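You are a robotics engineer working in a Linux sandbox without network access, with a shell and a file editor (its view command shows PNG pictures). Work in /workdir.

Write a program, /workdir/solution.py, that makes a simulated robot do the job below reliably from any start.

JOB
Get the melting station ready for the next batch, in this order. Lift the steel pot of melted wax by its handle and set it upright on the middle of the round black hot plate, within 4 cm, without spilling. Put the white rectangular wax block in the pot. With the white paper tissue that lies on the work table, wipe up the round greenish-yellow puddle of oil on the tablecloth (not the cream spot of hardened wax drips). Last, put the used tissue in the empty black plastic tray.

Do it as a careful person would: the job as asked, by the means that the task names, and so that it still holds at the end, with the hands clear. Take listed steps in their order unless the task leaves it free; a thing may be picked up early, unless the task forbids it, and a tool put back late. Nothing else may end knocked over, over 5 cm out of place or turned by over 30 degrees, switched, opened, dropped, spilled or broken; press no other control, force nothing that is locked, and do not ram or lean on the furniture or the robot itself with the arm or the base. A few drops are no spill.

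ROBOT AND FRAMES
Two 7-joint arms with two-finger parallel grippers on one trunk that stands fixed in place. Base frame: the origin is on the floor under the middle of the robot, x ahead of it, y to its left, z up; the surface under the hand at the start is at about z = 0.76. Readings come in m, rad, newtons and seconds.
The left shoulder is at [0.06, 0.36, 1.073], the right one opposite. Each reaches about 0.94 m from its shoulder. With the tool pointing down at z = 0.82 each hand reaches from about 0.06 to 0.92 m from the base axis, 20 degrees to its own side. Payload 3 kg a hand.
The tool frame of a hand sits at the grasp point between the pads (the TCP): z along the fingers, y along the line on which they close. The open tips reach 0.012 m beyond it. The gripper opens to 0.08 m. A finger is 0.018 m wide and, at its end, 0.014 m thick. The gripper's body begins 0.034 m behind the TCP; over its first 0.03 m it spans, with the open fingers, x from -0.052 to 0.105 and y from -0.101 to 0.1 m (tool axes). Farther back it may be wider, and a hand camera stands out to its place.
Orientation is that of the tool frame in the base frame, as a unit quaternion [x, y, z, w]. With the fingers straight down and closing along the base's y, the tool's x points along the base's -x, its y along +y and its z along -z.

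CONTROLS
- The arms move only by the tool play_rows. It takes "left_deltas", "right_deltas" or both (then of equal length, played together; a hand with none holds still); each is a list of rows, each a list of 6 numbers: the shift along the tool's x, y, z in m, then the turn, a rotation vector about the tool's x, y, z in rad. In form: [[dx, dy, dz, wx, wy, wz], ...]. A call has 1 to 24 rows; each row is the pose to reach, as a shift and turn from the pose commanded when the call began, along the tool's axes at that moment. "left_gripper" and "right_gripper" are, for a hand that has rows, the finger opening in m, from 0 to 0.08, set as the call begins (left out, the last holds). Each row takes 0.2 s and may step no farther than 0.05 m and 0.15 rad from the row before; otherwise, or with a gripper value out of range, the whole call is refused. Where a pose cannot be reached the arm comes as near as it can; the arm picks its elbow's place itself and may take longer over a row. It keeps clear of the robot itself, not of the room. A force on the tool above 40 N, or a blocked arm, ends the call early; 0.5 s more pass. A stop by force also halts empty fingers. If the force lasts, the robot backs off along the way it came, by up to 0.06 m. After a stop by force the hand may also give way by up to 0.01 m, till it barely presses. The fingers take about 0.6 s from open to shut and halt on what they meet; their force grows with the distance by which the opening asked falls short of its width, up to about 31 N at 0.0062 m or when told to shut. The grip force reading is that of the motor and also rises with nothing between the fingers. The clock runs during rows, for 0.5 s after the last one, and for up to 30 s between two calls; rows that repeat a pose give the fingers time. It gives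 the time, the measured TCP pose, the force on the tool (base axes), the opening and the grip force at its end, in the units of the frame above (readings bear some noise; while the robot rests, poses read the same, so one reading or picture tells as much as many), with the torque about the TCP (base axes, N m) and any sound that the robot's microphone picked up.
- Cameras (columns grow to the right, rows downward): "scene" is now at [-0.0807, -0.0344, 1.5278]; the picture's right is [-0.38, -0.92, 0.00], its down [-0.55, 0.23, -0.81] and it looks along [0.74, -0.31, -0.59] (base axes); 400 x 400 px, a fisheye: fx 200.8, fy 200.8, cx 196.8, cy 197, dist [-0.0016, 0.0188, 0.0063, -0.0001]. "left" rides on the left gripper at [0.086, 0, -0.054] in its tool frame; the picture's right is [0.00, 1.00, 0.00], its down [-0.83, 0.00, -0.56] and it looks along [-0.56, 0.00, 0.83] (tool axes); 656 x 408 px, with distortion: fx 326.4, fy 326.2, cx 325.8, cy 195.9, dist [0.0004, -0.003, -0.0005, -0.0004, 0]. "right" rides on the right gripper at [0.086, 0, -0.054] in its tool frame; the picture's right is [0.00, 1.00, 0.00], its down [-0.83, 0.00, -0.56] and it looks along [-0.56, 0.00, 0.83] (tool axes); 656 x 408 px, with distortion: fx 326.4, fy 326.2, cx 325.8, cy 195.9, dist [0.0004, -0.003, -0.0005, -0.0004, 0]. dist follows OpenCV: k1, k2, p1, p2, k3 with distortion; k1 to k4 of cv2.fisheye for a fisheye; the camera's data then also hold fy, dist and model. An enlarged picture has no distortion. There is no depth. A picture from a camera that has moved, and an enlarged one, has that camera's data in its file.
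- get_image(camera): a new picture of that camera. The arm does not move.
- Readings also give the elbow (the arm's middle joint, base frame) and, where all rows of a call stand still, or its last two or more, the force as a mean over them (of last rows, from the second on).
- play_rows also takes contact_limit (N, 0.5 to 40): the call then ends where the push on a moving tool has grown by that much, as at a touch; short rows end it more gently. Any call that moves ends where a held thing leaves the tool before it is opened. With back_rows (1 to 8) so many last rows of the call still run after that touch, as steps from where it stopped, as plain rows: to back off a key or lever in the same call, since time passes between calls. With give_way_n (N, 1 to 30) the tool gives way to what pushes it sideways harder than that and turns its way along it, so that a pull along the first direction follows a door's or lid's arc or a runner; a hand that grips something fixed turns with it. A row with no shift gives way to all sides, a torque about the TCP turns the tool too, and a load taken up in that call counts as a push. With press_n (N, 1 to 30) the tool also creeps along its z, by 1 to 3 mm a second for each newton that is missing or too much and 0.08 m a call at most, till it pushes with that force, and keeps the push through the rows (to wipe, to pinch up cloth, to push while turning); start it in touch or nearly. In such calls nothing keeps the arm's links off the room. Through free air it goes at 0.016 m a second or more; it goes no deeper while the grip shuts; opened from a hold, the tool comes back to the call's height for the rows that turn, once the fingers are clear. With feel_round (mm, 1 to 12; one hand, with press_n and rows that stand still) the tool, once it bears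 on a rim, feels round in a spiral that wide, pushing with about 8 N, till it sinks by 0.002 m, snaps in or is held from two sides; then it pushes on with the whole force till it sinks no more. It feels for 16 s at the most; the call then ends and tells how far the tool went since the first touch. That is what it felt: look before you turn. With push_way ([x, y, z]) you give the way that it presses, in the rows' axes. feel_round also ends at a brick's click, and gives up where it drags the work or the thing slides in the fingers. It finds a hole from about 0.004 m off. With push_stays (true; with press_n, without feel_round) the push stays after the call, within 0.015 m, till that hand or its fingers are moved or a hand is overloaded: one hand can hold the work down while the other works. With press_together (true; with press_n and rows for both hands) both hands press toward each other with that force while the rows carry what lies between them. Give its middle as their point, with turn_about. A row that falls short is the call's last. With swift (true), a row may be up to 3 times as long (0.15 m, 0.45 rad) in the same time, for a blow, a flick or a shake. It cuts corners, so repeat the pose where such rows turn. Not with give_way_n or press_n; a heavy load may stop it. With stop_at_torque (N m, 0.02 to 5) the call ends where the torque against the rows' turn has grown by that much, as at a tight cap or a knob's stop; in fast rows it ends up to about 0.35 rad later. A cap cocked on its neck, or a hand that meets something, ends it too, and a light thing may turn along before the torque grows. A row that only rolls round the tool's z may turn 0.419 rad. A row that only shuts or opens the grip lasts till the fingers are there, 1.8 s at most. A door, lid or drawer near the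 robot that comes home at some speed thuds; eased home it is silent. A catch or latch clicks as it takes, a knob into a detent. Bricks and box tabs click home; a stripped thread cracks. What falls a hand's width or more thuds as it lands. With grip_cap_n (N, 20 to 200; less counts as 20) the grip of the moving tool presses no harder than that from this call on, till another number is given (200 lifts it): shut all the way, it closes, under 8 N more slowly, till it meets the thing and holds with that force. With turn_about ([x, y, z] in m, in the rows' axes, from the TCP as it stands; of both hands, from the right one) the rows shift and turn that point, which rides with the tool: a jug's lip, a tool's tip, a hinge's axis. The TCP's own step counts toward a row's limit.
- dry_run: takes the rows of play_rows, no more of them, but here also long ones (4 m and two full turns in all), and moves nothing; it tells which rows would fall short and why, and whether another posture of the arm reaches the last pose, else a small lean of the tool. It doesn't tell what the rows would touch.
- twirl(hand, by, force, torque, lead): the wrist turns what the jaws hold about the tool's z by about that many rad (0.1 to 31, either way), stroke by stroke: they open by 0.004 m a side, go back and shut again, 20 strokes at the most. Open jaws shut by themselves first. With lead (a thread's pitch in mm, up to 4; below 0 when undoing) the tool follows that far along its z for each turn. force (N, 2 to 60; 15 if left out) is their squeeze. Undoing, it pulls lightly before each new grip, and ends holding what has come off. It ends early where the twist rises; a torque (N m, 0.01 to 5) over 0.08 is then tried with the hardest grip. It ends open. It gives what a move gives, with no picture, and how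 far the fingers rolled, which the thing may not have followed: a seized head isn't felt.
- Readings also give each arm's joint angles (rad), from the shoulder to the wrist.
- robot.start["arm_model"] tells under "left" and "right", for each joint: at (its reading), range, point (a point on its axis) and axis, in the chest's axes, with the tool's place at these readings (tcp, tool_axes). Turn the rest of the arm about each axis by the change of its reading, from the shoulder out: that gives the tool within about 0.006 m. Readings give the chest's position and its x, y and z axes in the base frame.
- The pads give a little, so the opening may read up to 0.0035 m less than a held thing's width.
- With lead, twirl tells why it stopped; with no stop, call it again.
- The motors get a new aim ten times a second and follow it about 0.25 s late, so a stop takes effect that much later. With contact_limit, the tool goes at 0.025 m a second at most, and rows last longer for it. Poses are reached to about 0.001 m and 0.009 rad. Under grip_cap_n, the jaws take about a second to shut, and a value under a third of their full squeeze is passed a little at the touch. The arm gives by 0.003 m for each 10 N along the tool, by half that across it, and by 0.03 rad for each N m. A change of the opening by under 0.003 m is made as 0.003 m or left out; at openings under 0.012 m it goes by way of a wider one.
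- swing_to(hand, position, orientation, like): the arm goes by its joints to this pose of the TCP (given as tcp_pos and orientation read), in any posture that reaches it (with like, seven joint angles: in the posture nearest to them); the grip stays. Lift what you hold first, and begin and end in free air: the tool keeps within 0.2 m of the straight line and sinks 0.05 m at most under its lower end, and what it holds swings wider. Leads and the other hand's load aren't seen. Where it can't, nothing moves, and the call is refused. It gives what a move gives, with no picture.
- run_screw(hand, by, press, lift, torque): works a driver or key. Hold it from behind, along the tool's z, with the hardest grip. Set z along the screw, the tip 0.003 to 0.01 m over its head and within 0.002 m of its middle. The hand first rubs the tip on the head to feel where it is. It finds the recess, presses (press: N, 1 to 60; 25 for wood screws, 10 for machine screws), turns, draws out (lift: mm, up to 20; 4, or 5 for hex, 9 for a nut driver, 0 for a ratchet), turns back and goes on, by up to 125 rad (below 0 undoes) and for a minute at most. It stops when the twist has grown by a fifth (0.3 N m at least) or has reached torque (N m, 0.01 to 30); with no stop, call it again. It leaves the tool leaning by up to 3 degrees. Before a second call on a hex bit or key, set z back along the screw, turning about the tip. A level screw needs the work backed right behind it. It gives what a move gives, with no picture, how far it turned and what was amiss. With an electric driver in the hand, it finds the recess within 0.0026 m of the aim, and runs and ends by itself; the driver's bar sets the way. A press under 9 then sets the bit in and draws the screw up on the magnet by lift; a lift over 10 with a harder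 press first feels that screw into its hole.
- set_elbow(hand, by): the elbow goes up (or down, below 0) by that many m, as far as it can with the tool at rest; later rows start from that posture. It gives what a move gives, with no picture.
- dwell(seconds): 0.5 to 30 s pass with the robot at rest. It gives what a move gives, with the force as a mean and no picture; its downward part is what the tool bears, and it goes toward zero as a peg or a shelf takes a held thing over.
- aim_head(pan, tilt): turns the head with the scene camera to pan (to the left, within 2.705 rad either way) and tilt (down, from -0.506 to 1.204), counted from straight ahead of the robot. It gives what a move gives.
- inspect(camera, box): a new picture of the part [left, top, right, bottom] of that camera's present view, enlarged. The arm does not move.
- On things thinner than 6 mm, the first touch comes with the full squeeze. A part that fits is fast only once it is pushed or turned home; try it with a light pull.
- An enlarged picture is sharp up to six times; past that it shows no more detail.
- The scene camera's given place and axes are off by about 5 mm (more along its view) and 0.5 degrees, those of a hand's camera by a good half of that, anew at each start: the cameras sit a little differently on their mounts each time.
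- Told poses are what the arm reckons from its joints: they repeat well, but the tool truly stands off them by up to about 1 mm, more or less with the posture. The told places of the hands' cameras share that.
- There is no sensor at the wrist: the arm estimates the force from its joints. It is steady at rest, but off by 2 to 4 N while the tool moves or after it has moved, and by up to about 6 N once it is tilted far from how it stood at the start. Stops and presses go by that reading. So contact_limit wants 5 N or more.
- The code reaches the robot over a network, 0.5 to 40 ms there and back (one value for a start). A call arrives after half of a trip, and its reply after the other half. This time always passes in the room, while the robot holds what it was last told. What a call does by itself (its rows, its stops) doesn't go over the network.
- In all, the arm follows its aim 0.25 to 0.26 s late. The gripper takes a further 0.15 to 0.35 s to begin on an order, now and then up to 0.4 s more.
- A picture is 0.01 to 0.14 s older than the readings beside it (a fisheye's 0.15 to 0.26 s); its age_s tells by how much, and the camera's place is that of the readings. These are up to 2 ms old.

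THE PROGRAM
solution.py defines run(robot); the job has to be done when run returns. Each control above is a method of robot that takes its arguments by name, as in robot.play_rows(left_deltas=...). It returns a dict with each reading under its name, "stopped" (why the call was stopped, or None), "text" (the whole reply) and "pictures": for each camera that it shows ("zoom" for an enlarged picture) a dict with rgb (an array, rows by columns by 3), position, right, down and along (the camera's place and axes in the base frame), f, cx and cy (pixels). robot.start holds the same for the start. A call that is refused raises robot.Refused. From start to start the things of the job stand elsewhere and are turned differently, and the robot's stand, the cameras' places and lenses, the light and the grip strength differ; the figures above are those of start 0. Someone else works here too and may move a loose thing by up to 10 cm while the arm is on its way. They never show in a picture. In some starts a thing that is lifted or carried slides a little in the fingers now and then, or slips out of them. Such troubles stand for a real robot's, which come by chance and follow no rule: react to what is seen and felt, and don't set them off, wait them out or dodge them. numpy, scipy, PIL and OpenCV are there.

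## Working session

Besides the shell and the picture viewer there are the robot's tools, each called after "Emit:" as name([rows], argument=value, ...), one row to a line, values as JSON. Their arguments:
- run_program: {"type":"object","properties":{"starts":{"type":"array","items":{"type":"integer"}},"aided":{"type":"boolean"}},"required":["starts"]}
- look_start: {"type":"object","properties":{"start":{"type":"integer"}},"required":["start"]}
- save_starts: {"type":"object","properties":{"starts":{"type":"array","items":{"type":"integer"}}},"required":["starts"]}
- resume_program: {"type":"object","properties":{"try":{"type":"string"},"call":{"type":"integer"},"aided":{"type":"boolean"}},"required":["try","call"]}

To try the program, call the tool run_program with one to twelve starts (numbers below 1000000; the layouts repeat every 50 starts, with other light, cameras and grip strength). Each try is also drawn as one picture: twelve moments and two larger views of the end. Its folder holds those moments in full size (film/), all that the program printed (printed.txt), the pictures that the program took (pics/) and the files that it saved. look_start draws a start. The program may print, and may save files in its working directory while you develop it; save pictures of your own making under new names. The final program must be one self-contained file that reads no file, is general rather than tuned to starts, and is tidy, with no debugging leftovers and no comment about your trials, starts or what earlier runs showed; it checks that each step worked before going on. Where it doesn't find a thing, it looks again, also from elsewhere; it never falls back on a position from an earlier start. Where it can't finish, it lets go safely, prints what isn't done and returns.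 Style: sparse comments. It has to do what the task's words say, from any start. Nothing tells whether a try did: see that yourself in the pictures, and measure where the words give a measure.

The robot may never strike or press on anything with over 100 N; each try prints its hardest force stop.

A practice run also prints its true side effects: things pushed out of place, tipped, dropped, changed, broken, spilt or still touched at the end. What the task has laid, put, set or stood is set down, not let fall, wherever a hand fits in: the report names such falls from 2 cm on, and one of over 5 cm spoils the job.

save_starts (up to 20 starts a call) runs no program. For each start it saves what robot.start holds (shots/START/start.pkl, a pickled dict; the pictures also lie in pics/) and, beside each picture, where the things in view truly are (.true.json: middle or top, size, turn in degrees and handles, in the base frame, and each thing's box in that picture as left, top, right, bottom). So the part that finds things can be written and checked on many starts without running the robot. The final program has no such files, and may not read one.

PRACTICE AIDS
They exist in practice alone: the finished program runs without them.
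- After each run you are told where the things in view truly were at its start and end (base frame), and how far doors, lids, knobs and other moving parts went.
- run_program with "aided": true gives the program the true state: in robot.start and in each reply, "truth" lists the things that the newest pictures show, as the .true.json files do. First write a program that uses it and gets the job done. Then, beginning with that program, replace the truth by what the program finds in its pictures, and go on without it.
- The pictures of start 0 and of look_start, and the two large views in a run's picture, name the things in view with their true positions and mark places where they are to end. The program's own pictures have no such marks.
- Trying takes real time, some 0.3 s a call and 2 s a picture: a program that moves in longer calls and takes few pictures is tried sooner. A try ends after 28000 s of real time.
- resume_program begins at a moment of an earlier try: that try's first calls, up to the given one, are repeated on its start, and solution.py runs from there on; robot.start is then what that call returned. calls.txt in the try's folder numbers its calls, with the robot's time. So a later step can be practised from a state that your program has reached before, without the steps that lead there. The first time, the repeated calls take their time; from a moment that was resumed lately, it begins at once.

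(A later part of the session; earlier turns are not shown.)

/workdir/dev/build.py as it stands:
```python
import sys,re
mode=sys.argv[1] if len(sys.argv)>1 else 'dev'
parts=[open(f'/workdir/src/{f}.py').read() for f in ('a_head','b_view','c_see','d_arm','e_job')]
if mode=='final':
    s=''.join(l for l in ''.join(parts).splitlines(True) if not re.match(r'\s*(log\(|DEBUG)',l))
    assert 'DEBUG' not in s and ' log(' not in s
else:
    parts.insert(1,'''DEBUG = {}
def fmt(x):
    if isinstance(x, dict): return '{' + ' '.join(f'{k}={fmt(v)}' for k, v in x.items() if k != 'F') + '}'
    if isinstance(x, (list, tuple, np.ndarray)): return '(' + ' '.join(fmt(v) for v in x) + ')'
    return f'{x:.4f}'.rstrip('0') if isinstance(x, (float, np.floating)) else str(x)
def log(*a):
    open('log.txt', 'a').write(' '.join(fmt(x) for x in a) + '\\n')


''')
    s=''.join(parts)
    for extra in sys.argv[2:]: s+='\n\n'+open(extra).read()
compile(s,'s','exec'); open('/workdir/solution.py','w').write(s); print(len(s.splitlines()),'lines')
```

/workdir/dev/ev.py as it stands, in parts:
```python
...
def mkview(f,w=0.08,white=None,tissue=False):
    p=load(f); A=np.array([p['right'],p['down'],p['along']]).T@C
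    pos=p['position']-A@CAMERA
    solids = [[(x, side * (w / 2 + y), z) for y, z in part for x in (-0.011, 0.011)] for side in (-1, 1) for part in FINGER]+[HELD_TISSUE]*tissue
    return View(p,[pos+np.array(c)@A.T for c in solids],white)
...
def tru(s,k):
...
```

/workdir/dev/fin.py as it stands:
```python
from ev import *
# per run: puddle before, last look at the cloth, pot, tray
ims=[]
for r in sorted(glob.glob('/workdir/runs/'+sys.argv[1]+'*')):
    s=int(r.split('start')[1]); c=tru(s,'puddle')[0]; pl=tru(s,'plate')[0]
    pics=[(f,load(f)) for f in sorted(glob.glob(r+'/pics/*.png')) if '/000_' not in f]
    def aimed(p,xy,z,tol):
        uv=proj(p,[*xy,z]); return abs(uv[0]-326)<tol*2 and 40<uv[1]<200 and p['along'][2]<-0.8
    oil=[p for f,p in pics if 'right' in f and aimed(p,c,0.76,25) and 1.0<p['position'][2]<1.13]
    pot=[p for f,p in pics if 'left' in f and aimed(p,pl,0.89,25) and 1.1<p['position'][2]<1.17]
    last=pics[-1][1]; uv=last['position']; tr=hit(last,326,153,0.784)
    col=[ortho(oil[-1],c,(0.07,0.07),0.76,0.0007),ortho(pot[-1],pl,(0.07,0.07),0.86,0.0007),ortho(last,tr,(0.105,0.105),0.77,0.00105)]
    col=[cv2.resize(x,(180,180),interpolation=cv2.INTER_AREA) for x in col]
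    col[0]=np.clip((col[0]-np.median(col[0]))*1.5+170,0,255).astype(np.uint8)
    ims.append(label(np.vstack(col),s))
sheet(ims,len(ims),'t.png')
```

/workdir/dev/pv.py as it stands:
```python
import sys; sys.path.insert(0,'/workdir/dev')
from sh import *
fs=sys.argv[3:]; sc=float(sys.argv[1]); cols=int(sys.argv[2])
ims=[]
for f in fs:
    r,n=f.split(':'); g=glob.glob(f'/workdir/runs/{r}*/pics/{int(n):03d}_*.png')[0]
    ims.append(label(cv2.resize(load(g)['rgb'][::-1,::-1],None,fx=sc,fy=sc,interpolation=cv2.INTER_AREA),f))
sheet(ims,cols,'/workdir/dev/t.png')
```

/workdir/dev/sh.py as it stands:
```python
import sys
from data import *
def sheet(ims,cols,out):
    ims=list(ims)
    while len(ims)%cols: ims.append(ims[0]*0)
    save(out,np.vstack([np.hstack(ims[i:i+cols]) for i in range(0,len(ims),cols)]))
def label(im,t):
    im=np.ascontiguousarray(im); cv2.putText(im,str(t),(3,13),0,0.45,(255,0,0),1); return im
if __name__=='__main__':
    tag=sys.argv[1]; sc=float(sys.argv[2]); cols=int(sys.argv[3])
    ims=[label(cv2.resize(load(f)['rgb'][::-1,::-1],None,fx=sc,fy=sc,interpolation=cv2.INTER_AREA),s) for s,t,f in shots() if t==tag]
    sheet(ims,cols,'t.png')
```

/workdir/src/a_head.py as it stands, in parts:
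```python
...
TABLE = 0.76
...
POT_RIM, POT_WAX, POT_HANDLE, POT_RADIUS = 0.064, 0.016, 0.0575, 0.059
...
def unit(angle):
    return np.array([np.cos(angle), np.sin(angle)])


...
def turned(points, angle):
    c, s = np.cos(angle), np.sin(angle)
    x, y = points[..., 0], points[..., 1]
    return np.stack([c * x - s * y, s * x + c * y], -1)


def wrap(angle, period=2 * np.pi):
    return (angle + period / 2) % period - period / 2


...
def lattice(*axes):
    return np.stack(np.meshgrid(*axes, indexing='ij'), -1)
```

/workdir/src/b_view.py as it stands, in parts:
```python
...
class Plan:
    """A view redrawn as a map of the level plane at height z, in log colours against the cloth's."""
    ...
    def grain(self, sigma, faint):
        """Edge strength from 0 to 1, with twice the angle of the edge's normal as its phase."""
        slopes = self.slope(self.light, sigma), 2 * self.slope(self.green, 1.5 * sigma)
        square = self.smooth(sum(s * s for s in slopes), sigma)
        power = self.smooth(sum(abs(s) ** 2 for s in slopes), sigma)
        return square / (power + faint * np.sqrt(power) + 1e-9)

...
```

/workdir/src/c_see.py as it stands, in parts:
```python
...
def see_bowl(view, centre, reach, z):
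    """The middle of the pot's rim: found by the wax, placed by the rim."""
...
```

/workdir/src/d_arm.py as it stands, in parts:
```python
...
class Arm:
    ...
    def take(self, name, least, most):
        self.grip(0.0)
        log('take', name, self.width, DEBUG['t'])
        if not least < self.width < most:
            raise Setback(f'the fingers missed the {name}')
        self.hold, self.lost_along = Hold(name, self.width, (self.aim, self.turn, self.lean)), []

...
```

```bash
cd /workdir; grep -H "SETBACK\|block in pot\|tissue in tray\|^laid" runs/032*/log.txt | cut -c10-110; cd dev; python fin.py 032; cd ..; python dev/build.py final; awk 'length>120{print FNR": "length}' solution.py; grep -n -i "debug\|log(\|start [0-9]\|trial\|open(" solution.py; python -c "import solution"; sed -n '/^Thing = /,/def bowl_in_hand/p' solution.py | tail -62
```

```text
start206/log.txt:laid (0.7776 0.2588 0.8664) 0.0354 (-0.9 1.1 0.7)
start206/log.txt:block in pot True {wax=0.6142 disc=2.0365 pale=1647}
start206/log.txt:tissue in tray True {w0.085=1.7872 wad=615}
start211/log.txt:laid (0.7818 0.2597 0.8662) 0.0354 (-1.4 -1.4 0.3)
start211/log.txt:block in pot True {wax=0.6042 disc=2.131 pale=1711}
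start211/log.txt:tissue in tray True {w0.085=1.799 wad=527}
960 lines
129:        red, green, blue = np.moveaxis(np.log((rgb + 6) / (view.white + 6)), -1, 0)
317:        light = np.log(view.rgb.mean(-1) + 20)
        """Past a held tissue, the camera takes in the whole tray only from the tray's long side."""
        return arm.turns(self.last[THE_TRAY].angle + np.pi / 2)[0] if arm.holds_tissue() else None

    def look_closely(self, arm, thing, xy):
        spot = None
        for _ in range(3):
            self.views[thing] = arm.look(xy, thing.z, thing.height, self.turn_to_look(arm))
            spot = thing.see(self.views[thing], xy, 0.12, thing.z)
            if spot is None or gap(spot.xy, xy) < 0.035:
                break
            xy = spot.xy
        return spot

    def leads(self, arm, thing):
        """Places worth a close look, each with an arm: where the thing last was, then what wider views suggest."""
        if thing is self.used_tissue:  # too faint for the wide views
            places = np.array([*arm.lost_along, self.last[thing].xy])
            yield from ((arm, xy) for xy in [*places, *places[0] + ring(0.09, 6)])
            return
        if thing in self.last:
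            yield arm, self.last[thing].xy
        if arm.holds_tissue():
            yield from ((arm, self.last[thing].xy + k * unit(self.turn_to_look(arm))) for k in (0.08, -0.08))
        for eye in (arm, arm.partner):
            for xy in np.array(LOOKOUTS[eye.side]):
                glimpse = thing.see(eye.survey(xy, self.turn_to_look(eye)), xy, 0.35, thing.z)
                if glimpse:
                    yield eye, glimpse.xy

    def find(self, arm, thing):
        """The first sure match; if there is none, the likeliest one, provided that it shows a second time."""
        likely = []
        for eye, xy in self.leads(arm, thing):
            spot = self.look_closely(eye, thing, xy)
            if spot and spot.score >= 1:
                self.last[thing] = spot
                return spot
            if spot and spot.score >= LIKELY:
                likely.append((spot, eye))
        if likely:
            best, eye = max(likely, key=lambda match: match[0].score)
            spot = self.look_closely(eye, thing, best.xy)
            if spot and spot.score >= LIKELY and gap(spot.xy, best.xy) < 0.01:
                self.last[thing] = spot
                return spot
        raise Unfinished(f'the {thing.name} was not found')

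    def approach(self, arm, thing, hover, spot=None):
        """Brings the hand over the thing with hover(spot), and makes sure that it is still there."""
        spot = spot or self.find(arm, thing)
        for _ in range(4):
            hover(spot)
            again = thing.see(arm.view(), spot.xy, 0.04, thing.z)
            if again and gap(again.xy, spot.xy) < 0.012:
                return spot
            before, spot = spot, self.find(arm, thing)
            if gap(before.xy, spot.xy) < 0.008:
                hover(spot)
                return spot
        raise Setback(f'the {thing.name} does not stay in place')

    def bowl_in_hand(self):
```

View /workdir/dev/t.png

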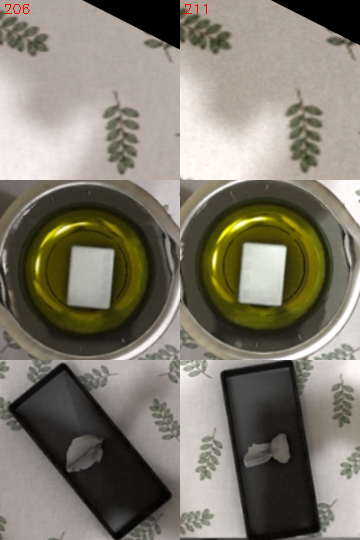

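Emit:
run_program(starts=[30,31,32,33,34,35,36,37,38,39])

```text
start 30: the program ran to its end; ended at 206 s after 118 calls; force stops 0; side effects: none; picture: runs/033_start30/film.png
truly, at the start (base frame, m): melting pot middle [0.48, 0.09, 0.792], turned -90.0 degrees; hot plate top [0.78, 0.21, 0.832], turned -90.0 degrees; wax block middle [0.307, -0.171, 0.769], turned 127.0 degrees; paper tissue middle [0.631, -0.114, 0.767], its own corners [[0.635, -0.064, 0.766], [0.631, -0.064, 0.766], [0.631, -0.064, 0.767], [0.635, -0.065, 0.767]], 29% lying open; black plastic tray middle [0.404, -0.341, 0.772], turned 84.0 degrees; plastic beaker middle [0.718, 0.045, 0.816], turned -132.0 degrees; power strip switch middle [0.569, 0.362, 0.79], turned to 12.0 degrees (shut -12.0, open 12.0); heat dial middle [0.736, 0.149, 0.782], turned to 0.0 degrees (shut 0.0, open 180.0); fringed coaster middle [0.668, -0.334, 0.762], turned -90.0 degrees; hot plate plug middle [0.65, 0.363, 0.79], turned -90.0 degrees; hot plate cord middle [0.588, 0.307, 0.749]; empty tealight tin middle [0.725, 0.406, 0.868], turned -93.0 degrees; empty tealight tin middle [0.713, 0.402, 0.847], turned -74.0 degrees; empty tealight tin middle [0.751, 0.395, 0.872], turned -80.0 degrees; power strip middle [0.613, 0.363, 0.774], turned -90.0 degrees; hot plate middle [0.78, 0.21, 0.796], turned -90.0 degrees
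truly, at the end (base frame, m): melting pot middle [0.734, 0.201, 0.864], turned -78.0 degrees; hot plate top [0.78, 0.21, 0.832], turned -90.0 degrees; wax block middle [0.779, 0.208, 0.845], turned -6.0 degrees; paper tissue middle [0.413, -0.338, 0.767], its own corners [[0.423, -0.326, 0.764], [0.422, -0.338, 0.765], [0.395, -0.336, 0.764], [0.402, -0.314, 0.766]], 12% lying open; black plastic tray middle [0.404, -0.341, 0.772], turned 84.0 degrees; power strip switch middle [0.569, 0.362, 0.79], turned to 12.0 degrees (shut -12.0, open 12.0); empty tealight tin middle [0.725, 0.406, 0.868], turned -93.0 degrees; empty tealight tin middle [0.699, 0.478, 0.87], turned -107.0 degrees; empty tealight tin middle [0.713, 0.402, 0.847], turned -74.0 degrees; empty tealight tin middle [0.7, 0.446, 0.855], turned -90.0 degrees; hot plate plug middle [0.65, 0.363, 0.79], turned -90.0 degrees; empty tealight tin middle [0.703, 0.422, 0.84], turned -91.0 degrees; empty tealight tin middle [0.751, 0.395, 0.872], turned -80.0 degrees; power strip middle [0.613, 0.363, 0.774], turned -90.0 degrees; empty tealight tin middle [0.736, 0.452, 0.86], turned 172.0 degrees; empty tealight tin middle [0.705, 0.468, 0.84], turned -80.0 degrees
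truly, parts that move: power strip switch turns from -12 (shut) to 12 (open) degrees: 12 at the start, 12 to 12 on the way, 12 at the end; heat dial turns from 0 (shut) to 180 (open) degrees: 0 at the start, 0 to 0 on the way, 0 at the end

start 31: the program ran to its end; ended at 202 s after 111 calls; force stops 0; side effects: none; picture: runs/033_start31/film.png
truly, at the start (base frame, m): melting pot middle [0.58, 0.14, 0.792], turned -90.0 degrees; hot plate top [0.88, 0.26, 0.832], turned -90.0 degrees; wax block middle [0.478, 0.026, 0.769], turned 41.0 degrees; paper tissue middle [0.731, -0.064, 0.767], its own corners [[0.735, -0.014, 0.766], [0.731, -0.014, 0.766], [0.731, -0.014, 0.767], [0.735, -0.015, 0.767]], 29% lying open; black plastic tray middle [0.503, -0.362, 0.772], turned -180.0 degrees; fringed coaster middle [0.768, -0.284, 0.762], turned -90.0 degrees; glass votive candle middle [0.881, -0.332, 0.786], turned -48.0 degrees; glass votive candle middle [0.874, -0.385, 0.786], turned -56.0 degrees; power strip switch middle [0.669, 0.412, 0.79], turned to 12.0 degrees (shut -12.0, open 12.0); glass votive candle middle [0.889, -0.28, 0.786], turned -84.0 degrees; glass votive candle middle [0.866, -0.437, 0.786], turned -82.0 degrees; wicked tealight tin middle [0.817, -0.131, 0.77], turned 4.0 degrees; hot plate cord middle [0.688, 0.357, 0.749]
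truly, at the end (base frame, m): melting pot middle [0.837, 0.251, 0.864], turned -79.0 degrees; hot plate top [0.88, 0.26, 0.832], turned -90.0 degrees; wax block middle [0.873, 0.259, 0.845], turned -5.0 degrees; paper tissue middle [0.508, -0.361, 0.767], its own corners [[0.535, -0.371, 0.767], [0.513, -0.377, 0.769], [0.508, -0.343, 0.764], [0.528, -0.338, 0.764]], 14% lying open; black plastic tray middle [0.503, -0.362, 0.772], turned -180.0 degrees; power strip switch middle [0.669, 0.412, 0.79], turned to 12.0 degrees (shut -12.0, open 12.0); power strip middle [0.713, 0.413, 0.774], turned -90.0 degrees; hot plate cord middle [0.688, 0.357, 0.749]; hot plate plug middle [0.75, 0.413, 0.79], turned -90.0 degrees; empty tealight tin middle [0.825, 0.456, 0.868], turned -93.0 degrees; empty tealight tin middle [0.813, 0.452, 0.847], turned -74.0 degrees; empty tealight tin middle [0.803, 0.472, 0.84], turned -91.0 degrees; empty tealight tin middle [0.8, 0.496, 0.855], turned -90.0 degrees; empty tealight tin middle [0.799, 0.528, 0.87], turned -107.0 degrees; empty tealight tin middle [0.851, 0.445, 0.872], turned -80.0 degrees
truly, parts that move: power strip switch turns from -12 (shut) to 12 (open) degrees: 12 at the start, 12 to 12 on the way, 12 at the end; heat dial turns from 0 (shut) to 180 (open) degrees: 0 at the start, 0 to 0 on the way, 0 at the end

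start 32: the program ran to its end; ended at 205 s after 120 calls; force stops 0; side effects: none; picture: runs/033_start32/film.png
truly, at the start (base frame, m): melting pot middle [0.63, 0.19, 0.792], turned -90.0 degrees; hot plate top [0.93, 0.31, 0.832], turned -90.0 degrees; wax block middle [0.54, -0.131, 0.769], turned 86.0 degrees; paper tissue middle [0.781, -0.013, 0.767], its own corners [[0.785, 0.036, 0.766], [0.781, 0.036, 0.766], [0.781, 0.036, 0.767], [0.785, 0.036, 0.767]], 29% lying open; black plastic tray middle [0.535, -0.334, 0.772], turned 179.0 degrees; power strip switch middle [0.719, 0.463, 0.79], turned to 12.0 degrees (shut -12.0, open 12.0); hot plate cord middle [0.738, 0.407, 0.749]; plastic beaker middle [0.868, 0.145, 0.816], turned -132.0 degrees; hot plate plug middle [0.8, 0.463, 0.79], turned -90.0 degrees
truly, at the end (base frame, m): melting pot middle [0.883, 0.298, 0.864], turned -78.0 degrees; hot plate top [0.93, 0.31, 0.832], turned -90.0 degrees; wax block middle [0.923, 0.306, 0.845], turned -4.0 degrees; paper tissue middle [0.536, -0.328, 0.767], its own corners [[0.541, -0.346, 0.764], [0.543, -0.337, 0.764], [0.544, -0.32, 0.764], [0.558, -0.325, 0.764]], 10% lying open; black plastic tray middle [0.535, -0.334, 0.772], turned 179.0 degrees; power strip switch middle [0.719, 0.463, 0.79], turned to 12.0 degrees (shut -12.0, open 12.0); hot plate cord middle [0.738, 0.407, 0.749]
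truly, parts that move: power strip switch turns from -12 (shut) to 12 (open) degrees: 12 at the start, 12 to 12 on the way, 12 at the end; heat dial turns from 0 (shut) to 180 (open) degrees: 0 at the start, 0 to 0 on the way, 0 at the end

start 33: the program ran to its end; ended at 856 s after 682 calls; force stops 1, the hardest at 47 N; side effects: spilled 22 ml or g; something was spilt; melting pot was let fall 3 cm into its place; picture: runs/033_start33/film.png
truly, at the start (base frame, m): melting pot middle [0.507, 0.146, 0.792], turned 86.0 degrees; hot plate top [0.83, 0.26, 0.832], turned -90.0 degrees; wax block middle [0.597, -0.032, 0.769], turned 43.0 degrees; paper tissue middle [0.681, -0.064, 0.767], its own corners [[0.685, -0.014, 0.766], [0.681, -0.014, 0.766], [0.681, -0.014, 0.767], [0.685, -0.015, 0.767]], 29% lying open; black plastic tray middle [0.433, -0.29, 0.772], turned 102.0 degrees; fringed coaster middle [0.718, -0.284, 0.762], turned -90.0 degrees; wicked tealight tin middle [0.767, -0.131, 0.77], turned 4.0 degrees; power strip switch middle [0.619, 0.412, 0.79], turned to 12.0 degrees (shut -12.0, open 12.0); wicked tealight tin middle [0.806, -0.131, 0.77], turned 17.0 degrees; glass votive candle middle [0.839, -0.28, 0.786], turned -84.0 degrees; wicked tealight tin middle [0.798, -0.093, 0.771], turned -157.0 degrees; hot plate cord middle [0.638, 0.357, 0.749]; hot plate plug middle [0.7, 0.413, 0.79], turned -90.0 degrees; glass votive candle middle [0.831, -0.332, 0.786], turned -48.0 degrees; wick holder stick middle [0.847, -0.156, 0.773], turned -164.0 degrees; power strip middle [0.663, 0.413, 0.774], turned -90.0 degrees
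truly, at the end (base frame, m): melting pot middle [0.433, 0.093, 0.792], turned 56.0 degrees; wax block middle [0.597, -0.032, 0.769], turned 43.0 degrees; paper tissue middle [0.681, -0.064, 0.767], its own corners [[0.685, -0.014, 0.766], [0.681, -0.014, 0.766], [0.681, -0.014, 0.767], [0.685, -0.015, 0.767]], 29% lying open; black plastic tray middle [0.433, -0.29, 0.772], turned 102.0 degrees
truly, parts that move: power strip switch turns from -12 (shut) to 12 (open) degrees: 12 at the start, 12 to 12 on the way, 12 at the end; heat dial turns from 0 (shut) to 180 (open) degrees: 0 at the start, 0 to 0 on the way, 0 at the end
Stopped: the fingers missed the pot. Not done: setting the pot on the hot plate, putting the wax block in the pot, wiping up the oil, putting the tissue in the tray.

start 34: the program ran to its end; ended at 222 s after 128 calls; force stops 0; side effects: none; picture: runs/033_start34/film.png
truly, at the start (base frame, m): melting pot middle [0.442, 0.102, 0.792], turned -106.0 degrees; hot plate top [0.83, 0.21, 0.832], turned -90.0 degrees; wax block middle [0.414, -0.109, 0.769], turned -107.0 degrees; paper tissue middle [0.681, -0.114, 0.767], its own corners [[0.685, -0.064, 0.766], [0.681, -0.064, 0.766], [0.681, -0.064, 0.767], [0.685, -0.065, 0.767]], 29% lying open; black plastic tray middle [0.418, -0.33, 0.772], turned -5.0 degrees; empty tealight tin middle [0.801, 0.395, 0.872], turned -80.0 degrees; empty tealight tin middle [0.775, 0.406, 0.868], turned -93.0 degrees; plastic beaker middle [0.768, 0.045, 0.816], turned -132.0 degrees; power strip switch middle [0.619, 0.362, 0.79], turned to 12.0 degrees (shut -12.0, open 12.0); empty tealight tin middle [0.763, 0.402, 0.847], turned -74.0 degrees; hot plate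 plug middle [0.7, 0.363, 0.79], turned -90.0 degrees; heat dial middle [0.786, 0.149, 0.782], turned to 0.0 degrees (shut 0.0, open 180.0); hot plate middle [0.83, 0.21, 0.796], turned -90.0 degrees; empty tealight tin middle [0.753, 0.422, 0.84], turned -91.0 degrees; hot plate cord middle [0.638, 0.307, 0.749]; power strip middle [0.663, 0.363, 0.774], turned -90.0 degrees
truly, at the end (base frame, m): melting pot middle [0.786, 0.204, 0.864], turned -80.0 degrees; hot plate top [0.83, 0.21, 0.832], turned -90.0 degrees; wax block middle [0.837, 0.206, 0.845], turned 174.0 degrees; paper tissue middle [0.423, -0.323, 0.767], its own corners [[0.428, -0.322, 0.764], [0.427, -0.316, 0.764], [0.427, -0.315, 0.764], [0.453, -0.333, 0.764]], 12% lying open; black plastic tray middle [0.418, -0.33, 0.772], turned -5.0 degrees; hot plate plug middle [0.7, 0.363, 0.79], turned -90.0 degrees; empty tealight tin middle [0.775, 0.406, 0.868], turned -93.0 degrees; power strip middle [0.663, 0.363, 0.774], turned -90.0 degrees; empty tealight tin middle [0.749, 0.478, 0.87], turned -107.0 degrees; empty tealight tin middle [0.763, 0.402, 0.847], turned -74.0 degrees; empty tealight tin middle [0.75, 0.446, 0.855], turned -90.0 degrees; empty tealight tin middle [0.753, 0.422, 0.84], turned -91.0 degrees; hot plate cord middle [0.638, 0.307, 0.749]; empty tealight tin middle [0.801, 0.395, 0.872], turned -80.0 degrees; empty tealight tin middle [0.755, 0.468, 0.84], turned -80.0 degrees; empty tealight tin middle [0.786, 0.452, 0.86], turned 172.0 degrees
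truly, parts that move: power strip switch turns from -12 (shut) to 12 (open) degrees: 12 at the start, 12 to 12 on the way, 12 at the end; heat dial turns from 0 (shut) to 180 (open) degrees: 0 at the start, 0 to 0 on the way, 0 at the end

start 35: the program ran to its end; ended at 196 s after 116 calls; force stops 0; side effects: none; picture: runs/033_start35/film.png
truly, at the start (base frame, m): melting pot middle [0.58, 0.09, 0.792], turned -90.0 degrees; hot plate top [0.88, 0.21, 0.832], turned -90.0 degrees; wax block middle [0.614, -0.016, 0.769], turned 88.0 degrees; paper tissue middle [0.731, -0.114, 0.767], its own corners [[0.735, -0.064, 0.766], [0.731, -0.064, 0.766], [0.731, -0.064, 0.767], [0.735, -0.065, 0.767]], 29% lying open; black plastic tray middle [0.47, -0.408, 0.772], turned -17.0 degrees; power strip switch middle [0.669, 0.362, 0.79], turned to 12.0 degrees (shut -12.0, open 12.0); hot plate plug middle [0.75, 0.363, 0.79], turned -90.0 degrees; hot plate cord middle [0.688, 0.307, 0.749]; power strip middle [0.713, 0.363, 0.774], turned -90.0 degrees; empty tealight tin middle [0.825, 0.406, 0.868], turned -93.0 degrees; empty tealight tin middle [0.813, 0.402, 0.847], turned -74.0 degrees; empty tealight tin middle [0.851, 0.395, 0.872], turned -80.0 degrees; empty tealight tin middle [0.803, 0.422, 0.84], turned -91.0 degrees; empty tealight tin middle [0.8, 0.446, 0.855], turned -90.0 degrees; fringed coaster middle [0.768, -0.334, 0.762], turned -90.0 degrees; empty tealight tin middle [0.799, 0.478, 0.87], turned -107.0 degrees
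truly, at the end (base frame, m): melting pot middle [0.832, 0.201, 0.864], turned -78.0 degrees; hot plate top [0.88, 0.21, 0.832], turned -90.0 degrees; wax block middle [0.869, 0.211, 0.845], turned -6.0 degrees; paper tissue middle [0.475, -0.405, 0.767], its own corners [[0.471, -0.422, 0.764], [0.476, -0.418, 0.764], [0.49, -0.395, 0.764], [0.5, -0.413, 0.764]], 11% lying open; black plastic tray middle [0.47, -0.408, 0.772], turned -17.0 degrees; power strip middle [0.713, 0.363, 0.774], turned -90.0 degrees; hot plate plug middle [0.75, 0.363, 0.79], turned -90.0 degrees; hot plate cord middle [0.688, 0.307, 0.749]; empty tealight tin middle [0.799, 0.478, 0.87], turned -107.0 degrees; empty tealight tin middle [0.8, 0.446, 0.855], turned -90.0 degrees; empty tealight tin middle [0.825, 0.406, 0.868], turned -93.0 degrees; empty tealight tin middle [0.813, 0.402, 0.847], turned -74.0 degrees; empty tealight tin middle [0.803, 0.422, 0.84], turned -91.0 degrees; empty tealight tin middle [0.851, 0.395, 0.872], turned -80.0 degrees; empty tealight tin middle [0.805, 0.468, 0.84], turned -80.0 degrees; empty tealight tin middle [0.818, 0.483, 0.857], turned -103.0 degrees
truly, parts that move: power strip switch turns from -12 (shut) to 12 (open) degrees: 12 at the start, 12 to 12 on the way, 12 at the end; heat dial turns from 0 (shut) to 180 (open) degrees: 0 at the start, 0 to 0 on the way, 0 at the end

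start 36: the program ran to its end; ended at 262 s after 156 calls; force stops 0; side effects: none; picture: runs/033_start36/film.png
truly, at the start (base frame, m): melting pot middle [0.48, 0.09, 0.792], turned -90.0 degrees; hot plate top [0.78, 0.21, 0.832], turned -90.0 degrees; wax block middle [0.34, -0.078, 0.769], turned 52.0 degrees; paper tissue middle [0.631, -0.114, 0.767], its own corners [[0.635, -0.064, 0.766], [0.631, -0.064, 0.766], [0.631, -0.064, 0.767], [0.635, -0.065, 0.767]], 29% lying open; black plastic tray middle [0.361, -0.261, 0.772], turned -155.0 degrees; empty tealight tin middle [0.751, 0.395, 0.872], turned -80.0 degrees; empty tealight tin middle [0.725, 0.406, 0.868], turned -93.0 degrees; empty tealight tin middle [0.713, 0.402, 0.847], turned -74.0 degrees; hot plate middle [0.78, 0.21, 0.796], turned -90.0 degrees; heat dial middle [0.736, 0.149, 0.782], turned to 0.0 degrees (shut 0.0, open 180.0); hot plate plug middle [0.65, 0.363, 0.79], turned -90.0 degrees; empty tealight tin middle [0.779, 0.415, 0.878], turned -76.0 degrees; plastic beaker middle [0.718, 0.045, 0.816], turned -132.0 degrees; empty tealight tin middle [0.703, 0.422, 0.84], turned -91.0 degrees; empty tealight tin middle [0.759, 0.42, 0.858], turned -88.0 degrees; power strip switch middle [0.569, 0.362, 0.79], turned to 12.0 degrees (shut -12.0, open 12.0)
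truly, at the end (base frame, m): melting pot middle [0.735, 0.198, 0.864], turned -77.0 degrees; hot plate top [0.78, 0.21, 0.832], turned -90.0 degrees; wax block middle [0.787, 0.203, 0.845], turned -6.0 degrees; paper tissue middle [0.365, -0.261, 0.767], its own corners [[0.398, -0.261, 0.764], [0.381, -0.267, 0.764], [0.363, -0.235, 0.764], [0.368, -0.237, 0.764]], 12% lying open; black plastic tray middle [0.361, -0.261, 0.772], turned -155.0 degrees; power strip switch middle [0.569, 0.362, 0.79], turned to 12.0 degrees (shut -12.0, open 12.0); empty tealight tin middle [0.725, 0.406, 0.868], turned -93.0 degrees; empty tealight tin middle [0.699, 0.478, 0.87], turned -107.0 degrees; empty tealight tin middle [0.713, 0.402, 0.847], turned -74.0 degrees; empty tealight tin middle [0.7, 0.446, 0.855], turned -90.0 degrees; hot plate plug middle [0.65, 0.363, 0.79], turned -90.0 degrees; empty tealight tin middle [0.703, 0.422, 0.84], turned -91.0 degrees; empty tealight tin middle [0.751, 0.395, 0.872], turned -80.0 degrees; power strip middle [0.613, 0.363, 0.774], turned -90.0 degrees; empty tealight tin middle [0.736, 0.452, 0.86], turned 172.0 degrees; empty tealight tin middle [0.779, 0.415, 0.878], turned -76.0 degrees
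truly, parts that move: heat dial turns from 0 (shut) to 180 (open) degrees: 0 at the start, 0 to 0 on the way, 0 at the end; power strip switch turns from -12 (shut) to 12 (open) degrees: 12 at the start, 12 to 12 on the way, 12 at the end

start 37: the program ran to its end; ended at 309 s after 184 calls; force stops 0; side effects: none; picture: runs/033_start37/film.png
truly, at the start (base frame, m): melting pot middle [0.53, 0.14, 0.792], turned -90.0 degrees; hot plate top [0.83, 0.26, 0.832], turned -90.0 degrees; wax block middle [0.367, -0.05, 0.769], turned 75.0 degrees; paper tissue middle [0.681, -0.064, 0.767], its own corners [[0.685, -0.014, 0.766], [0.681, -0.014, 0.766], [0.681, -0.014, 0.767], [0.685, -0.015, 0.767]], 29% lying open; black plastic tray middle [0.537, -0.41, 0.772], turned 130.0 degrees; fringed coaster middle [0.718, -0.284, 0.762], turned -90.0 degrees; plastic beaker middle [0.768, 0.095, 0.816], turned -132.0 degrees; heat dial middle [0.786, 0.199, 0.782], turned to 0.0 degrees (shut 0.0, open 180.0); power strip switch middle [0.619, 0.412, 0.79], turned to 12.0 degrees (shut -12.0, open 12.0); wicked tealight tin middle [0.767, -0.131, 0.77], turned 4.0 degrees; glass votive candle middle [0.839, -0.28, 0.786], turned -84.0 degrees; hot plate plug middle [0.7, 0.413, 0.79], turned -90.0 degrees; hot plate cord middle [0.638, 0.357, 0.749]; glass votive candle middle [0.831, -0.332, 0.786], turned -48.0 degrees; wood slice coaster middle [0.764, 0.099, 0.765], turned -50.0 degrees; hot plate middle [0.83, 0.26, 0.796], turned -90.0 degrees
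truly, at the end (base frame, m): melting pot middle [0.784, 0.252, 0.864], turned -80.0 degrees; hot plate top [0.83, 0.26, 0.832], turned -90.0 degrees; wax block middle [0.831, 0.256, 0.845], turned -5.0 degrees; paper tissue middle [0.545, -0.415, 0.766], its own corners [[0.548, -0.442, 0.764], [0.538, -0.425, 0.764], [0.553, -0.405, 0.764], [0.57, -0.432, 0.764]], 12% lying open; black plastic tray middle [0.537, -0.41, 0.772], turned 130.0 degrees; power strip switch middle [0.619, 0.412, 0.79], turned to 12.0 degrees (shut -12.0, open 12.0); hot plate plug middle [0.7, 0.413, 0.79], turned -90.0 degrees; power strip middle [0.663, 0.413, 0.774], turned -90.0 degrees; hot plate cord middle [0.638, 0.357, 0.749]; empty tealight tin middle [0.775, 0.456, 0.868], turned -93.0 degrees; empty tealight tin middle [0.763, 0.452, 0.847], turned -74.0 degrees; empty tealight tin middle [0.753, 0.472, 0.84], turned -91.0 degrees; empty tealight tin middle [0.75, 0.496, 0.855], turned -90.0 degrees; empty tealight tin middle [0.749, 0.528, 0.87], turned -107.0 degrees; empty tealight tin middle [0.801, 0.445, 0.872], turned -80.0 degrees; empty tealight tin middle [0.786, 0.502, 0.86], turned 172.0 degrees
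truly, parts that move: heat dial turns from 0 (shut) to 180 (open) degrees: 0 at the start, 0 to 0 on the way, 0 at the end; power strip switch turns from -12 (shut) to 12 (open) degrees: 12 at the start, 12 to 12 on the way, 12 at the end

start 38: the program ran to its end; ended at 206 s after 116 calls; force stops 0; side effects: none; picture: runs/033_start38/film.png
truly, at the start (base frame, m): melting pot middle [0.453, 0.051, 0.792], turned -97.0 degrees; hot plate top [0.83, 0.21, 0.832], turned -90.0 degrees; wax block middle [0.366, -0.206, 0.769], turned 53.0 degrees; paper tissue middle [0.681, -0.113, 0.767], its own corners [[0.685, -0.064, 0.766], [0.681, -0.064, 0.766], [0.681, -0.064, 0.767], [0.685, -0.064, 0.767]], 29% lying open; black plastic tray middle [0.54, -0.33, 0.772], turned 89.0 degrees; empty tealight tin middle [0.775, 0.406, 0.868], turned -93.0 degrees; empty tealight tin middle [0.801, 0.395, 0.872], turned -80.0 degrees; empty tealight tin middle [0.763, 0.402, 0.847], turned -74.0 degrees; power strip switch middle [0.619, 0.363, 0.79], turned to 12.0 degrees (shut -12.0, open 12.0); hot plate plug middle [0.7, 0.363, 0.79], turned -90.0 degrees; empty tealight tin middle [0.753, 0.422, 0.84], turned -91.0 degrees; fringed coaster middle [0.718, -0.334, 0.762], turned -90.0 degrees; empty tealight tin middle [0.829, 0.415, 0.878], turned -76.0 degrees; empty tealight tin middle [0.75, 0.446, 0.855], turned -90.0 degrees; empty tealight tin middle [0.749, 0.478, 0.87], turned -107.0 degrees; empty tealight tin middle [0.809, 0.42, 0.858], turned -88.0 degrees
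truly, at the end (base frame, m): melting pot middle [0.785, 0.2, 0.864], turned -76.0 degrees; hot plate top [0.83, 0.21, 0.832], turned -90.0 degrees; wax block middle [0.833, 0.208, 0.845], turned -5.0 degrees; paper tissue middle [0.532, -0.327, 0.767], its own corners [[0.541, -0.319, 0.764], [0.538, -0.32, 0.764], [0.521, -0.316, 0.764], [0.525, -0.299, 0.764]], 10% lying open; black plastic tray middle [0.54, -0.33, 0.772], turned 89.0 degrees; power strip switch middle [0.619, 0.363, 0.79], turned to 12.0 degrees (shut -12.0, open 12.0); hot plate plug middle [0.7, 0.363, 0.79], turned -90.0 degrees; empty tealight tin middle [0.775, 0.406, 0.868], turned -93.0 degrees; power strip middle [0.663, 0.363, 0.774], turned -90.0 degrees; empty tealight tin middle [0.749, 0.478, 0.87], turned -107.0 degrees; empty tealight tin middle [0.763, 0.402, 0.847], turned -74.0 degrees; empty tealight tin middle [0.75, 0.446, 0.855], turned -90.0 degrees; empty tealight tin middle [0.753, 0.422, 0.84], turned -91.0 degrees; hot plate cord middle [0.638, 0.307, 0.749]; empty tealight tin middle [0.801, 0.395, 0.872], turned -80.0 degrees; empty tealight tin middle [0.755, 0.468, 0.84], turned -80.0 degrees
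truly, parts that move: power strip switch turns from -12 (shut) to 12 (open) degrees: 12 at the start, 12 to 12 on the way, 12 at the end; heat dial turns from 0 (shut) to 180 (open) degrees: 0 at the start, 0 to 0 on the way, 0 at the end

start 39: the program ran to its end; ended at 232 s after 128 calls; force stops 0; side effects: none; picture: runs/033_start39/film.png
truly, at the start (base frame, m): melting pot middle [0.499, 0.113, 0.792], turned -102.0 degrees; hot plate top [0.83, 0.26, 0.832], turned -90.0 degrees; wax block middle [0.351, -0.039, 0.769], turned -169.0 degrees; paper tissue middle [0.681, -0.064, 0.767], its own corners [[0.685, -0.014, 0.766], [0.681, -0.014, 0.766], [0.681, -0.014, 0.767], [0.685, -0.015, 0.767]], 29% lying open; black plastic tray middle [0.403, -0.367, 0.772], turned -43.0 degrees; plastic beaker middle [0.768, 0.095, 0.816], turned -132.0 degrees; heat dial middle [0.786, 0.199, 0.782], turned to 0.0 degrees (shut 0.0, open 180.0); power strip switch middle [0.619, 0.412, 0.79], turned to 12.0 degrees (shut -12.0, open 12.0); hot plate plug middle [0.7, 0.413, 0.79], turned -90.0 degrees; hot plate cord middle [0.638, 0.357, 0.749]; hot plate middle [0.83, 0.26, 0.796], turned -90.0 degrees; empty tealight tin middle [0.775, 0.456, 0.868], turned -93.0 degrees; empty tealight tin middle [0.801, 0.445, 0.872], turned -80.0 degrees; empty tealight tin middle [0.763, 0.452, 0.847], turned -74.0 degrees; power strip middle [0.663, 0.413, 0.774], turned -90.0 degrees; wood slice coaster middle [0.764, 0.099, 0.765], turned -50.0 degrees
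truly, at the end (base frame, m): melting pot middle [0.788, 0.247, 0.864], turned -79.0 degrees; hot plate top [0.83, 0.26, 0.832], turned -90.0 degrees; wax block middle [0.839, 0.255, 0.845], turned 173.0 degrees; paper tissue middle [0.401, -0.361, 0.767], its own corners [[0.39, -0.389, 0.764], [0.406, -0.371, 0.764], [0.424, -0.351, 0.764], [0.419, -0.365, 0.764]], 10% lying open; black plastic tray middle [0.403, -0.367, 0.772], turned -43.0 degrees; power strip switch middle [0.619, 0.412, 0.79], turned to 12.0 degrees (shut -12.0, open 12.0); hot plate plug middle [0.7, 0.413, 0.79], turned -90.0 degrees; power strip middle [0.663, 0.413, 0.774], turned -90.0 degrees; hot plate cord middle [0.638, 0.357, 0.749]; empty tealight tin middle [0.775, 0.456, 0.868], turned -93.0 degrees; empty tealight tin middle [0.763, 0.452, 0.847], turned -74.0 degrees; empty tealight tin middle [0.753, 0.472, 0.84], turned -91.0 degrees; empty tealight tin middle [0.75, 0.496, 0.855], turned -90.0 degrees; empty tealight tin middle [0.749, 0.528, 0.87], turned -107.0 degrees; empty tealight tin middle [0.801, 0.445, 0.872], turned -80.0 degrees; empty tealight tin middle [0.786, 0.502, 0.86], turned 172.0 degrees
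truly, parts that move: heat dial turns from 0 (shut) to 180 (open) degrees: 0 at the start, 0 to 0 on the way, 0 at the end; power strip switch turns from -12 (shut) to 12 (open) degrees: 12 at the start, 12 to 12 on the way, 12 at the end
```

```bash
cd /workdir; cat dev/fin.py; ls runs/033_start33/pics | grep png | head -14 | tr '\n' ' '; cd dev; python pv.py 0.7 3 033_start33:0 033_start33:4 033_start33:8 033_start33:10 2>&1 | tail -1; head -30 ../runs/033_start33/calls.txt | cut -c1-120
```

```text
from ev import *
# per run: puddle before, last look at the cloth, pot, tray
ims=[]
for r in sorted(glob.glob('/workdir/runs/'+sys.argv[1]+'*')):
    s=int(r.split('start')[1]); c=tru(s,'puddle')[0]; pl=tru(s,'plate')[0]
    pics=[(f,load(f)) for f in sorted(glob.glob(r+'/pics/*.png')) if '/000_' not in f]
    def aimed(p,xy,z,tol):
        uv=proj(p,[*xy,z]); return abs(uv[0]-326)<tol*2 and 40<uv[1]<200 and p['along'][2]<-0.8
    oil=[p for f,p in pics if 'right' in f and aimed(p,c,0.76,25) and 1.0<p['position'][2]<1.13]
    pot=[p for f,p in pics if 'left' in f and aimed(p,pl,0.89,25) and 1.1<p['position'][2]<1.17]
    last=pics[-1][1]; uv=last['position']; tr=hit(last,326,153,0.784)
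    col=[ortho(oil[-1],c,(0.07,0.07),0.76,0.0007),ortho(pot[-1],pl,(0.07,0.07),0.86,0.0007),ortho(last,tr,(0.105,0.105),0.77,0.00105)]
    col=[cv2.resize(x,(180,180),interpolation=cv2.INTER_AREA) for x in col]
    col[0]=np.clip((col[0]-np.median(col[0]))*1.5+170,0,255).astype(np.uint8)
    ims.append(label(np.vstack(col),s))
sheet(ims,len(ims),'t.png')
000_left.png 000_right.png 000_scene.png 004_left.png 006_left.png 008_left.png 011_left.png 013_left.png 015_left.png 018_left.png 020_left.png 023_left.png 025_left.png 028_left.png IndexError: list index out of range
1 4.6 s play_rows
2 9.9 s play_rows
3 9.9 s get_image
4 12.0 s play_rows
5 12.0 s get_image
6 13.6 s play_rows
7 13.6 s get_image
8 16.2 s play_rows
9 16.2 s get_image
10 18.4 s play_rows
11 18.4 s get_image
12 20.5 s play_rows
13 20.5 s get_image
14 23.3 s play_rows
15 23.3 s get_image
16 26.6 s play_rows
17 26.7 s get_image
18 29.9 s play_rows
19 29.9 s get_image
20 33.3 s play_rows
21 33.3 s get_image
22 34.9 s play_rows
23 35.0 s get_image
24 36.4 s play_rows
25 36.4 s get_image
26 39.2 s play_rows
27 39.3 s get_image
28 41.5 s play_rows
29 43.6 s play_rows
30 43.6 s get_image
```

View /workdir/runs/033_start33/film.png

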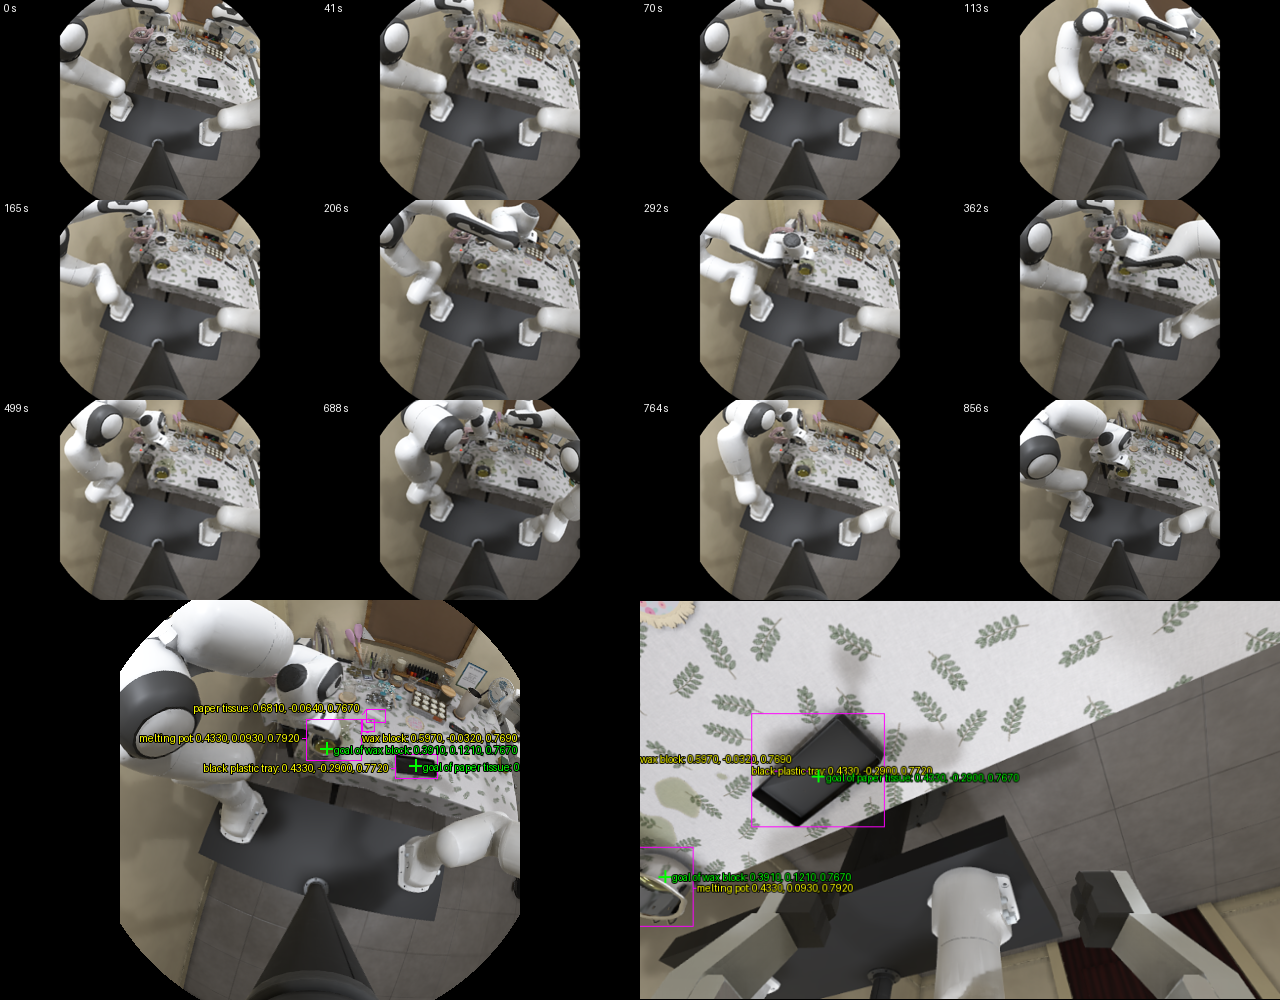

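```bash
cd /workdir/dev; python pv.py 1 2 033_start33:8 033_start33:11
```

```text
(no output)
```

View /workdir/dev/t.png

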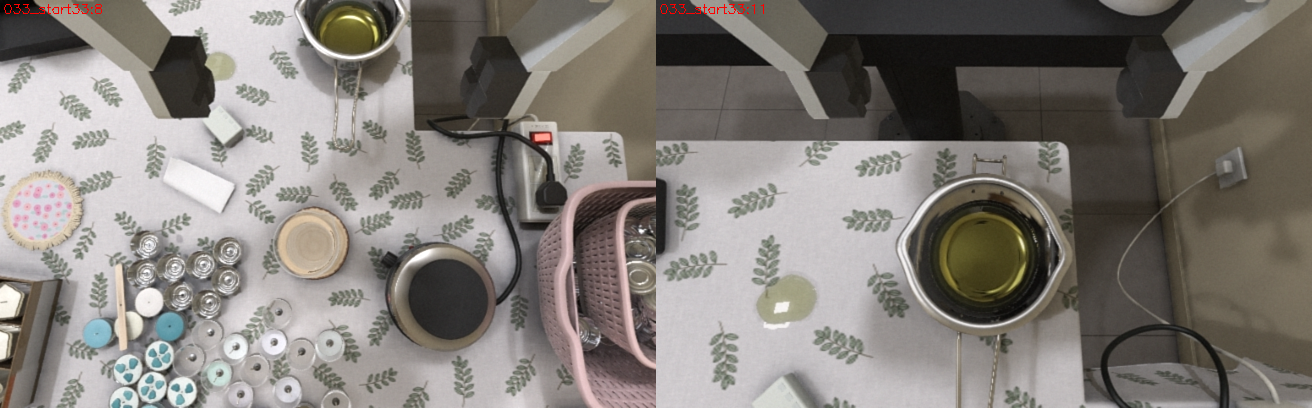

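```bash
cd /workdir/dev; cat > ph.py <<'E'
from ev import *
import pickle
def scores(view,centre,z,r0,need):
    bowl=see_bowl(view,centre,0.12,z)
    if bowl is None: return None
    low=Plan(view,bowl.xy,0.19,z-POT_RIM+POT_HANDLE,0.001)
    g,seen=low.grain(0.0007,0.025),low.seen.astype(float)
    out=[]
    for r0,need in ((0.073,14),(0.093,18)):
        back=np.linspace(r0,0.17,36); spread=np.interp(back,[0.07,0.14],[0.0158,0.0115])
        wires=np.array([np.c_[-back,k*spread+e] for k in (-1,1) for e in (-0.0017,0.0017,-0.007,0.007)])
        angles,aside=lattice(np.arange(-np.pi,np.pi,0.012),np.arange(-0.0075,0.008,0.0015)).reshape(-1,2).T
        places=bowl.xy+aside[:,None]*unit(angles+np.pi/2).T
        pts=places[:,None,None]+turned(wires,angles[:,None,None])
        e=-(low.take(g,pts)*np.exp(-2j*angles[:,None,None])).real
        n=low.take(seen,pts).sum(-1)
        each=(e.sum(-1)/np.maximum(n,need)).reshape(-1,2,4)@[0.5,0.5,-0.25,-0.25]
        out.append((angles,(each.mean(1)+each.min(1))/2/0.22,n.mean(1)/36))
    return out
res=[]
for r in sorted(glob.glob('/workdir/runs/0[23]*_start*')):
    if int(os.path.basename(r)[:3]) not in (25,26,30,31,33): continue
    s=int(r.split('start')[1]); fs=[f for f in sorted(glob.glob(r+'/pics/*left.png')) if '/000_' not in f]
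    if len(fs)<5 or (s==171 and '030' in r): continue
    if s%50<30: xy,a,_=tru(s,'pot')
    elif s==33: xy,a=np.array([0.457,0.1425]),np.radians(176)
    else: continue
    white=mkview(fs[0]).white
    for tag,f in zip(('wide','close','hover'),fs[2:5]):
        if s==33 and tag=='hover': continue
        o=scores(mkview(f,0.07 if tag=='hover' else 0.08,white),xy,TABLE+POT_RIM,0,0)
        if o is None: continue
        row=[]
        for angles,sc,n in o:
            d=abs(wrap(angles-a)); row+=[sc[d<0.1].max(),sc[d>0.25].max()]
        res.append((tag,s,*row,n[d<0.02].mean()))
pickle.dump(res,open('ph.pkl','wb'))
np.set_printoptions(precision=2,suppress=True,linewidth=150)
for tag in ('wide','close','hover'):
    A=np.array([r[1:] for r in res if r[0]==tag])
    if tag=='wide': print(A[A[:,0]==33]); A=A[A[:,-1]>0.85]
    print(tag,len(A),'median',np.median(A,0)[1:],'min',A.min(0)[1:],'max',A.max(0)[1:]); print(A[(A[:,3]-A[:,4]).argsort()][:4])
E
time python ph.py
```

```text
[[33.    2.34  0.62  2.09  0.89  1.  ]]
wide 12 median [2.03 1.02 2.2  1.33 1.  ] min [1.43 0.61 1.64 0.69 0.92] max [2.34 1.76 2.48 2.35 1.  ]
[[177.     1.71   1.76   1.87   2.21   1.  ]
 [127.     1.43   1.47   1.64   1.77   1.  ]
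 [165.     2.18   1.47   2.31   2.25   1.  ]
 [174.     2.32   1.52   2.44   2.35   1.  ]]
close 39 median [1.83 1.01 1.99 1.42 1.  ] min [0.89 0.67 0.97 0.82 0.4 ] max [2.26 1.33 2.25 1.79 1.  ]
[[202.     0.89   1.3    0.97   1.79   1.  ]
 [126.     1.05   1.21   1.01   1.49   1.  ]
 [125.     1.08   0.97   1.12   1.36   1.  ]
 [175.     1.14   0.96   1.17   1.34   1.  ]]
hover 38 median [2.33 1.01 2.56 1.35 0.95] min [1.81 0.72 1.82 0.62 0.89] max [2.56 1.42 2.88 1.68 1.  ]
[[202.     2.08   1.42   2.06   1.66   1.  ]
 [152.     2.21   1.4    2.34   1.68   1.  ]
 [150.     2.02   1.05   2.08   1.35   0.97]
 [171.     2.18   1.01   2.32   1.49   0.93]]
real	1m1.656s
user	0m59.307s
sys	0m2.432s
```

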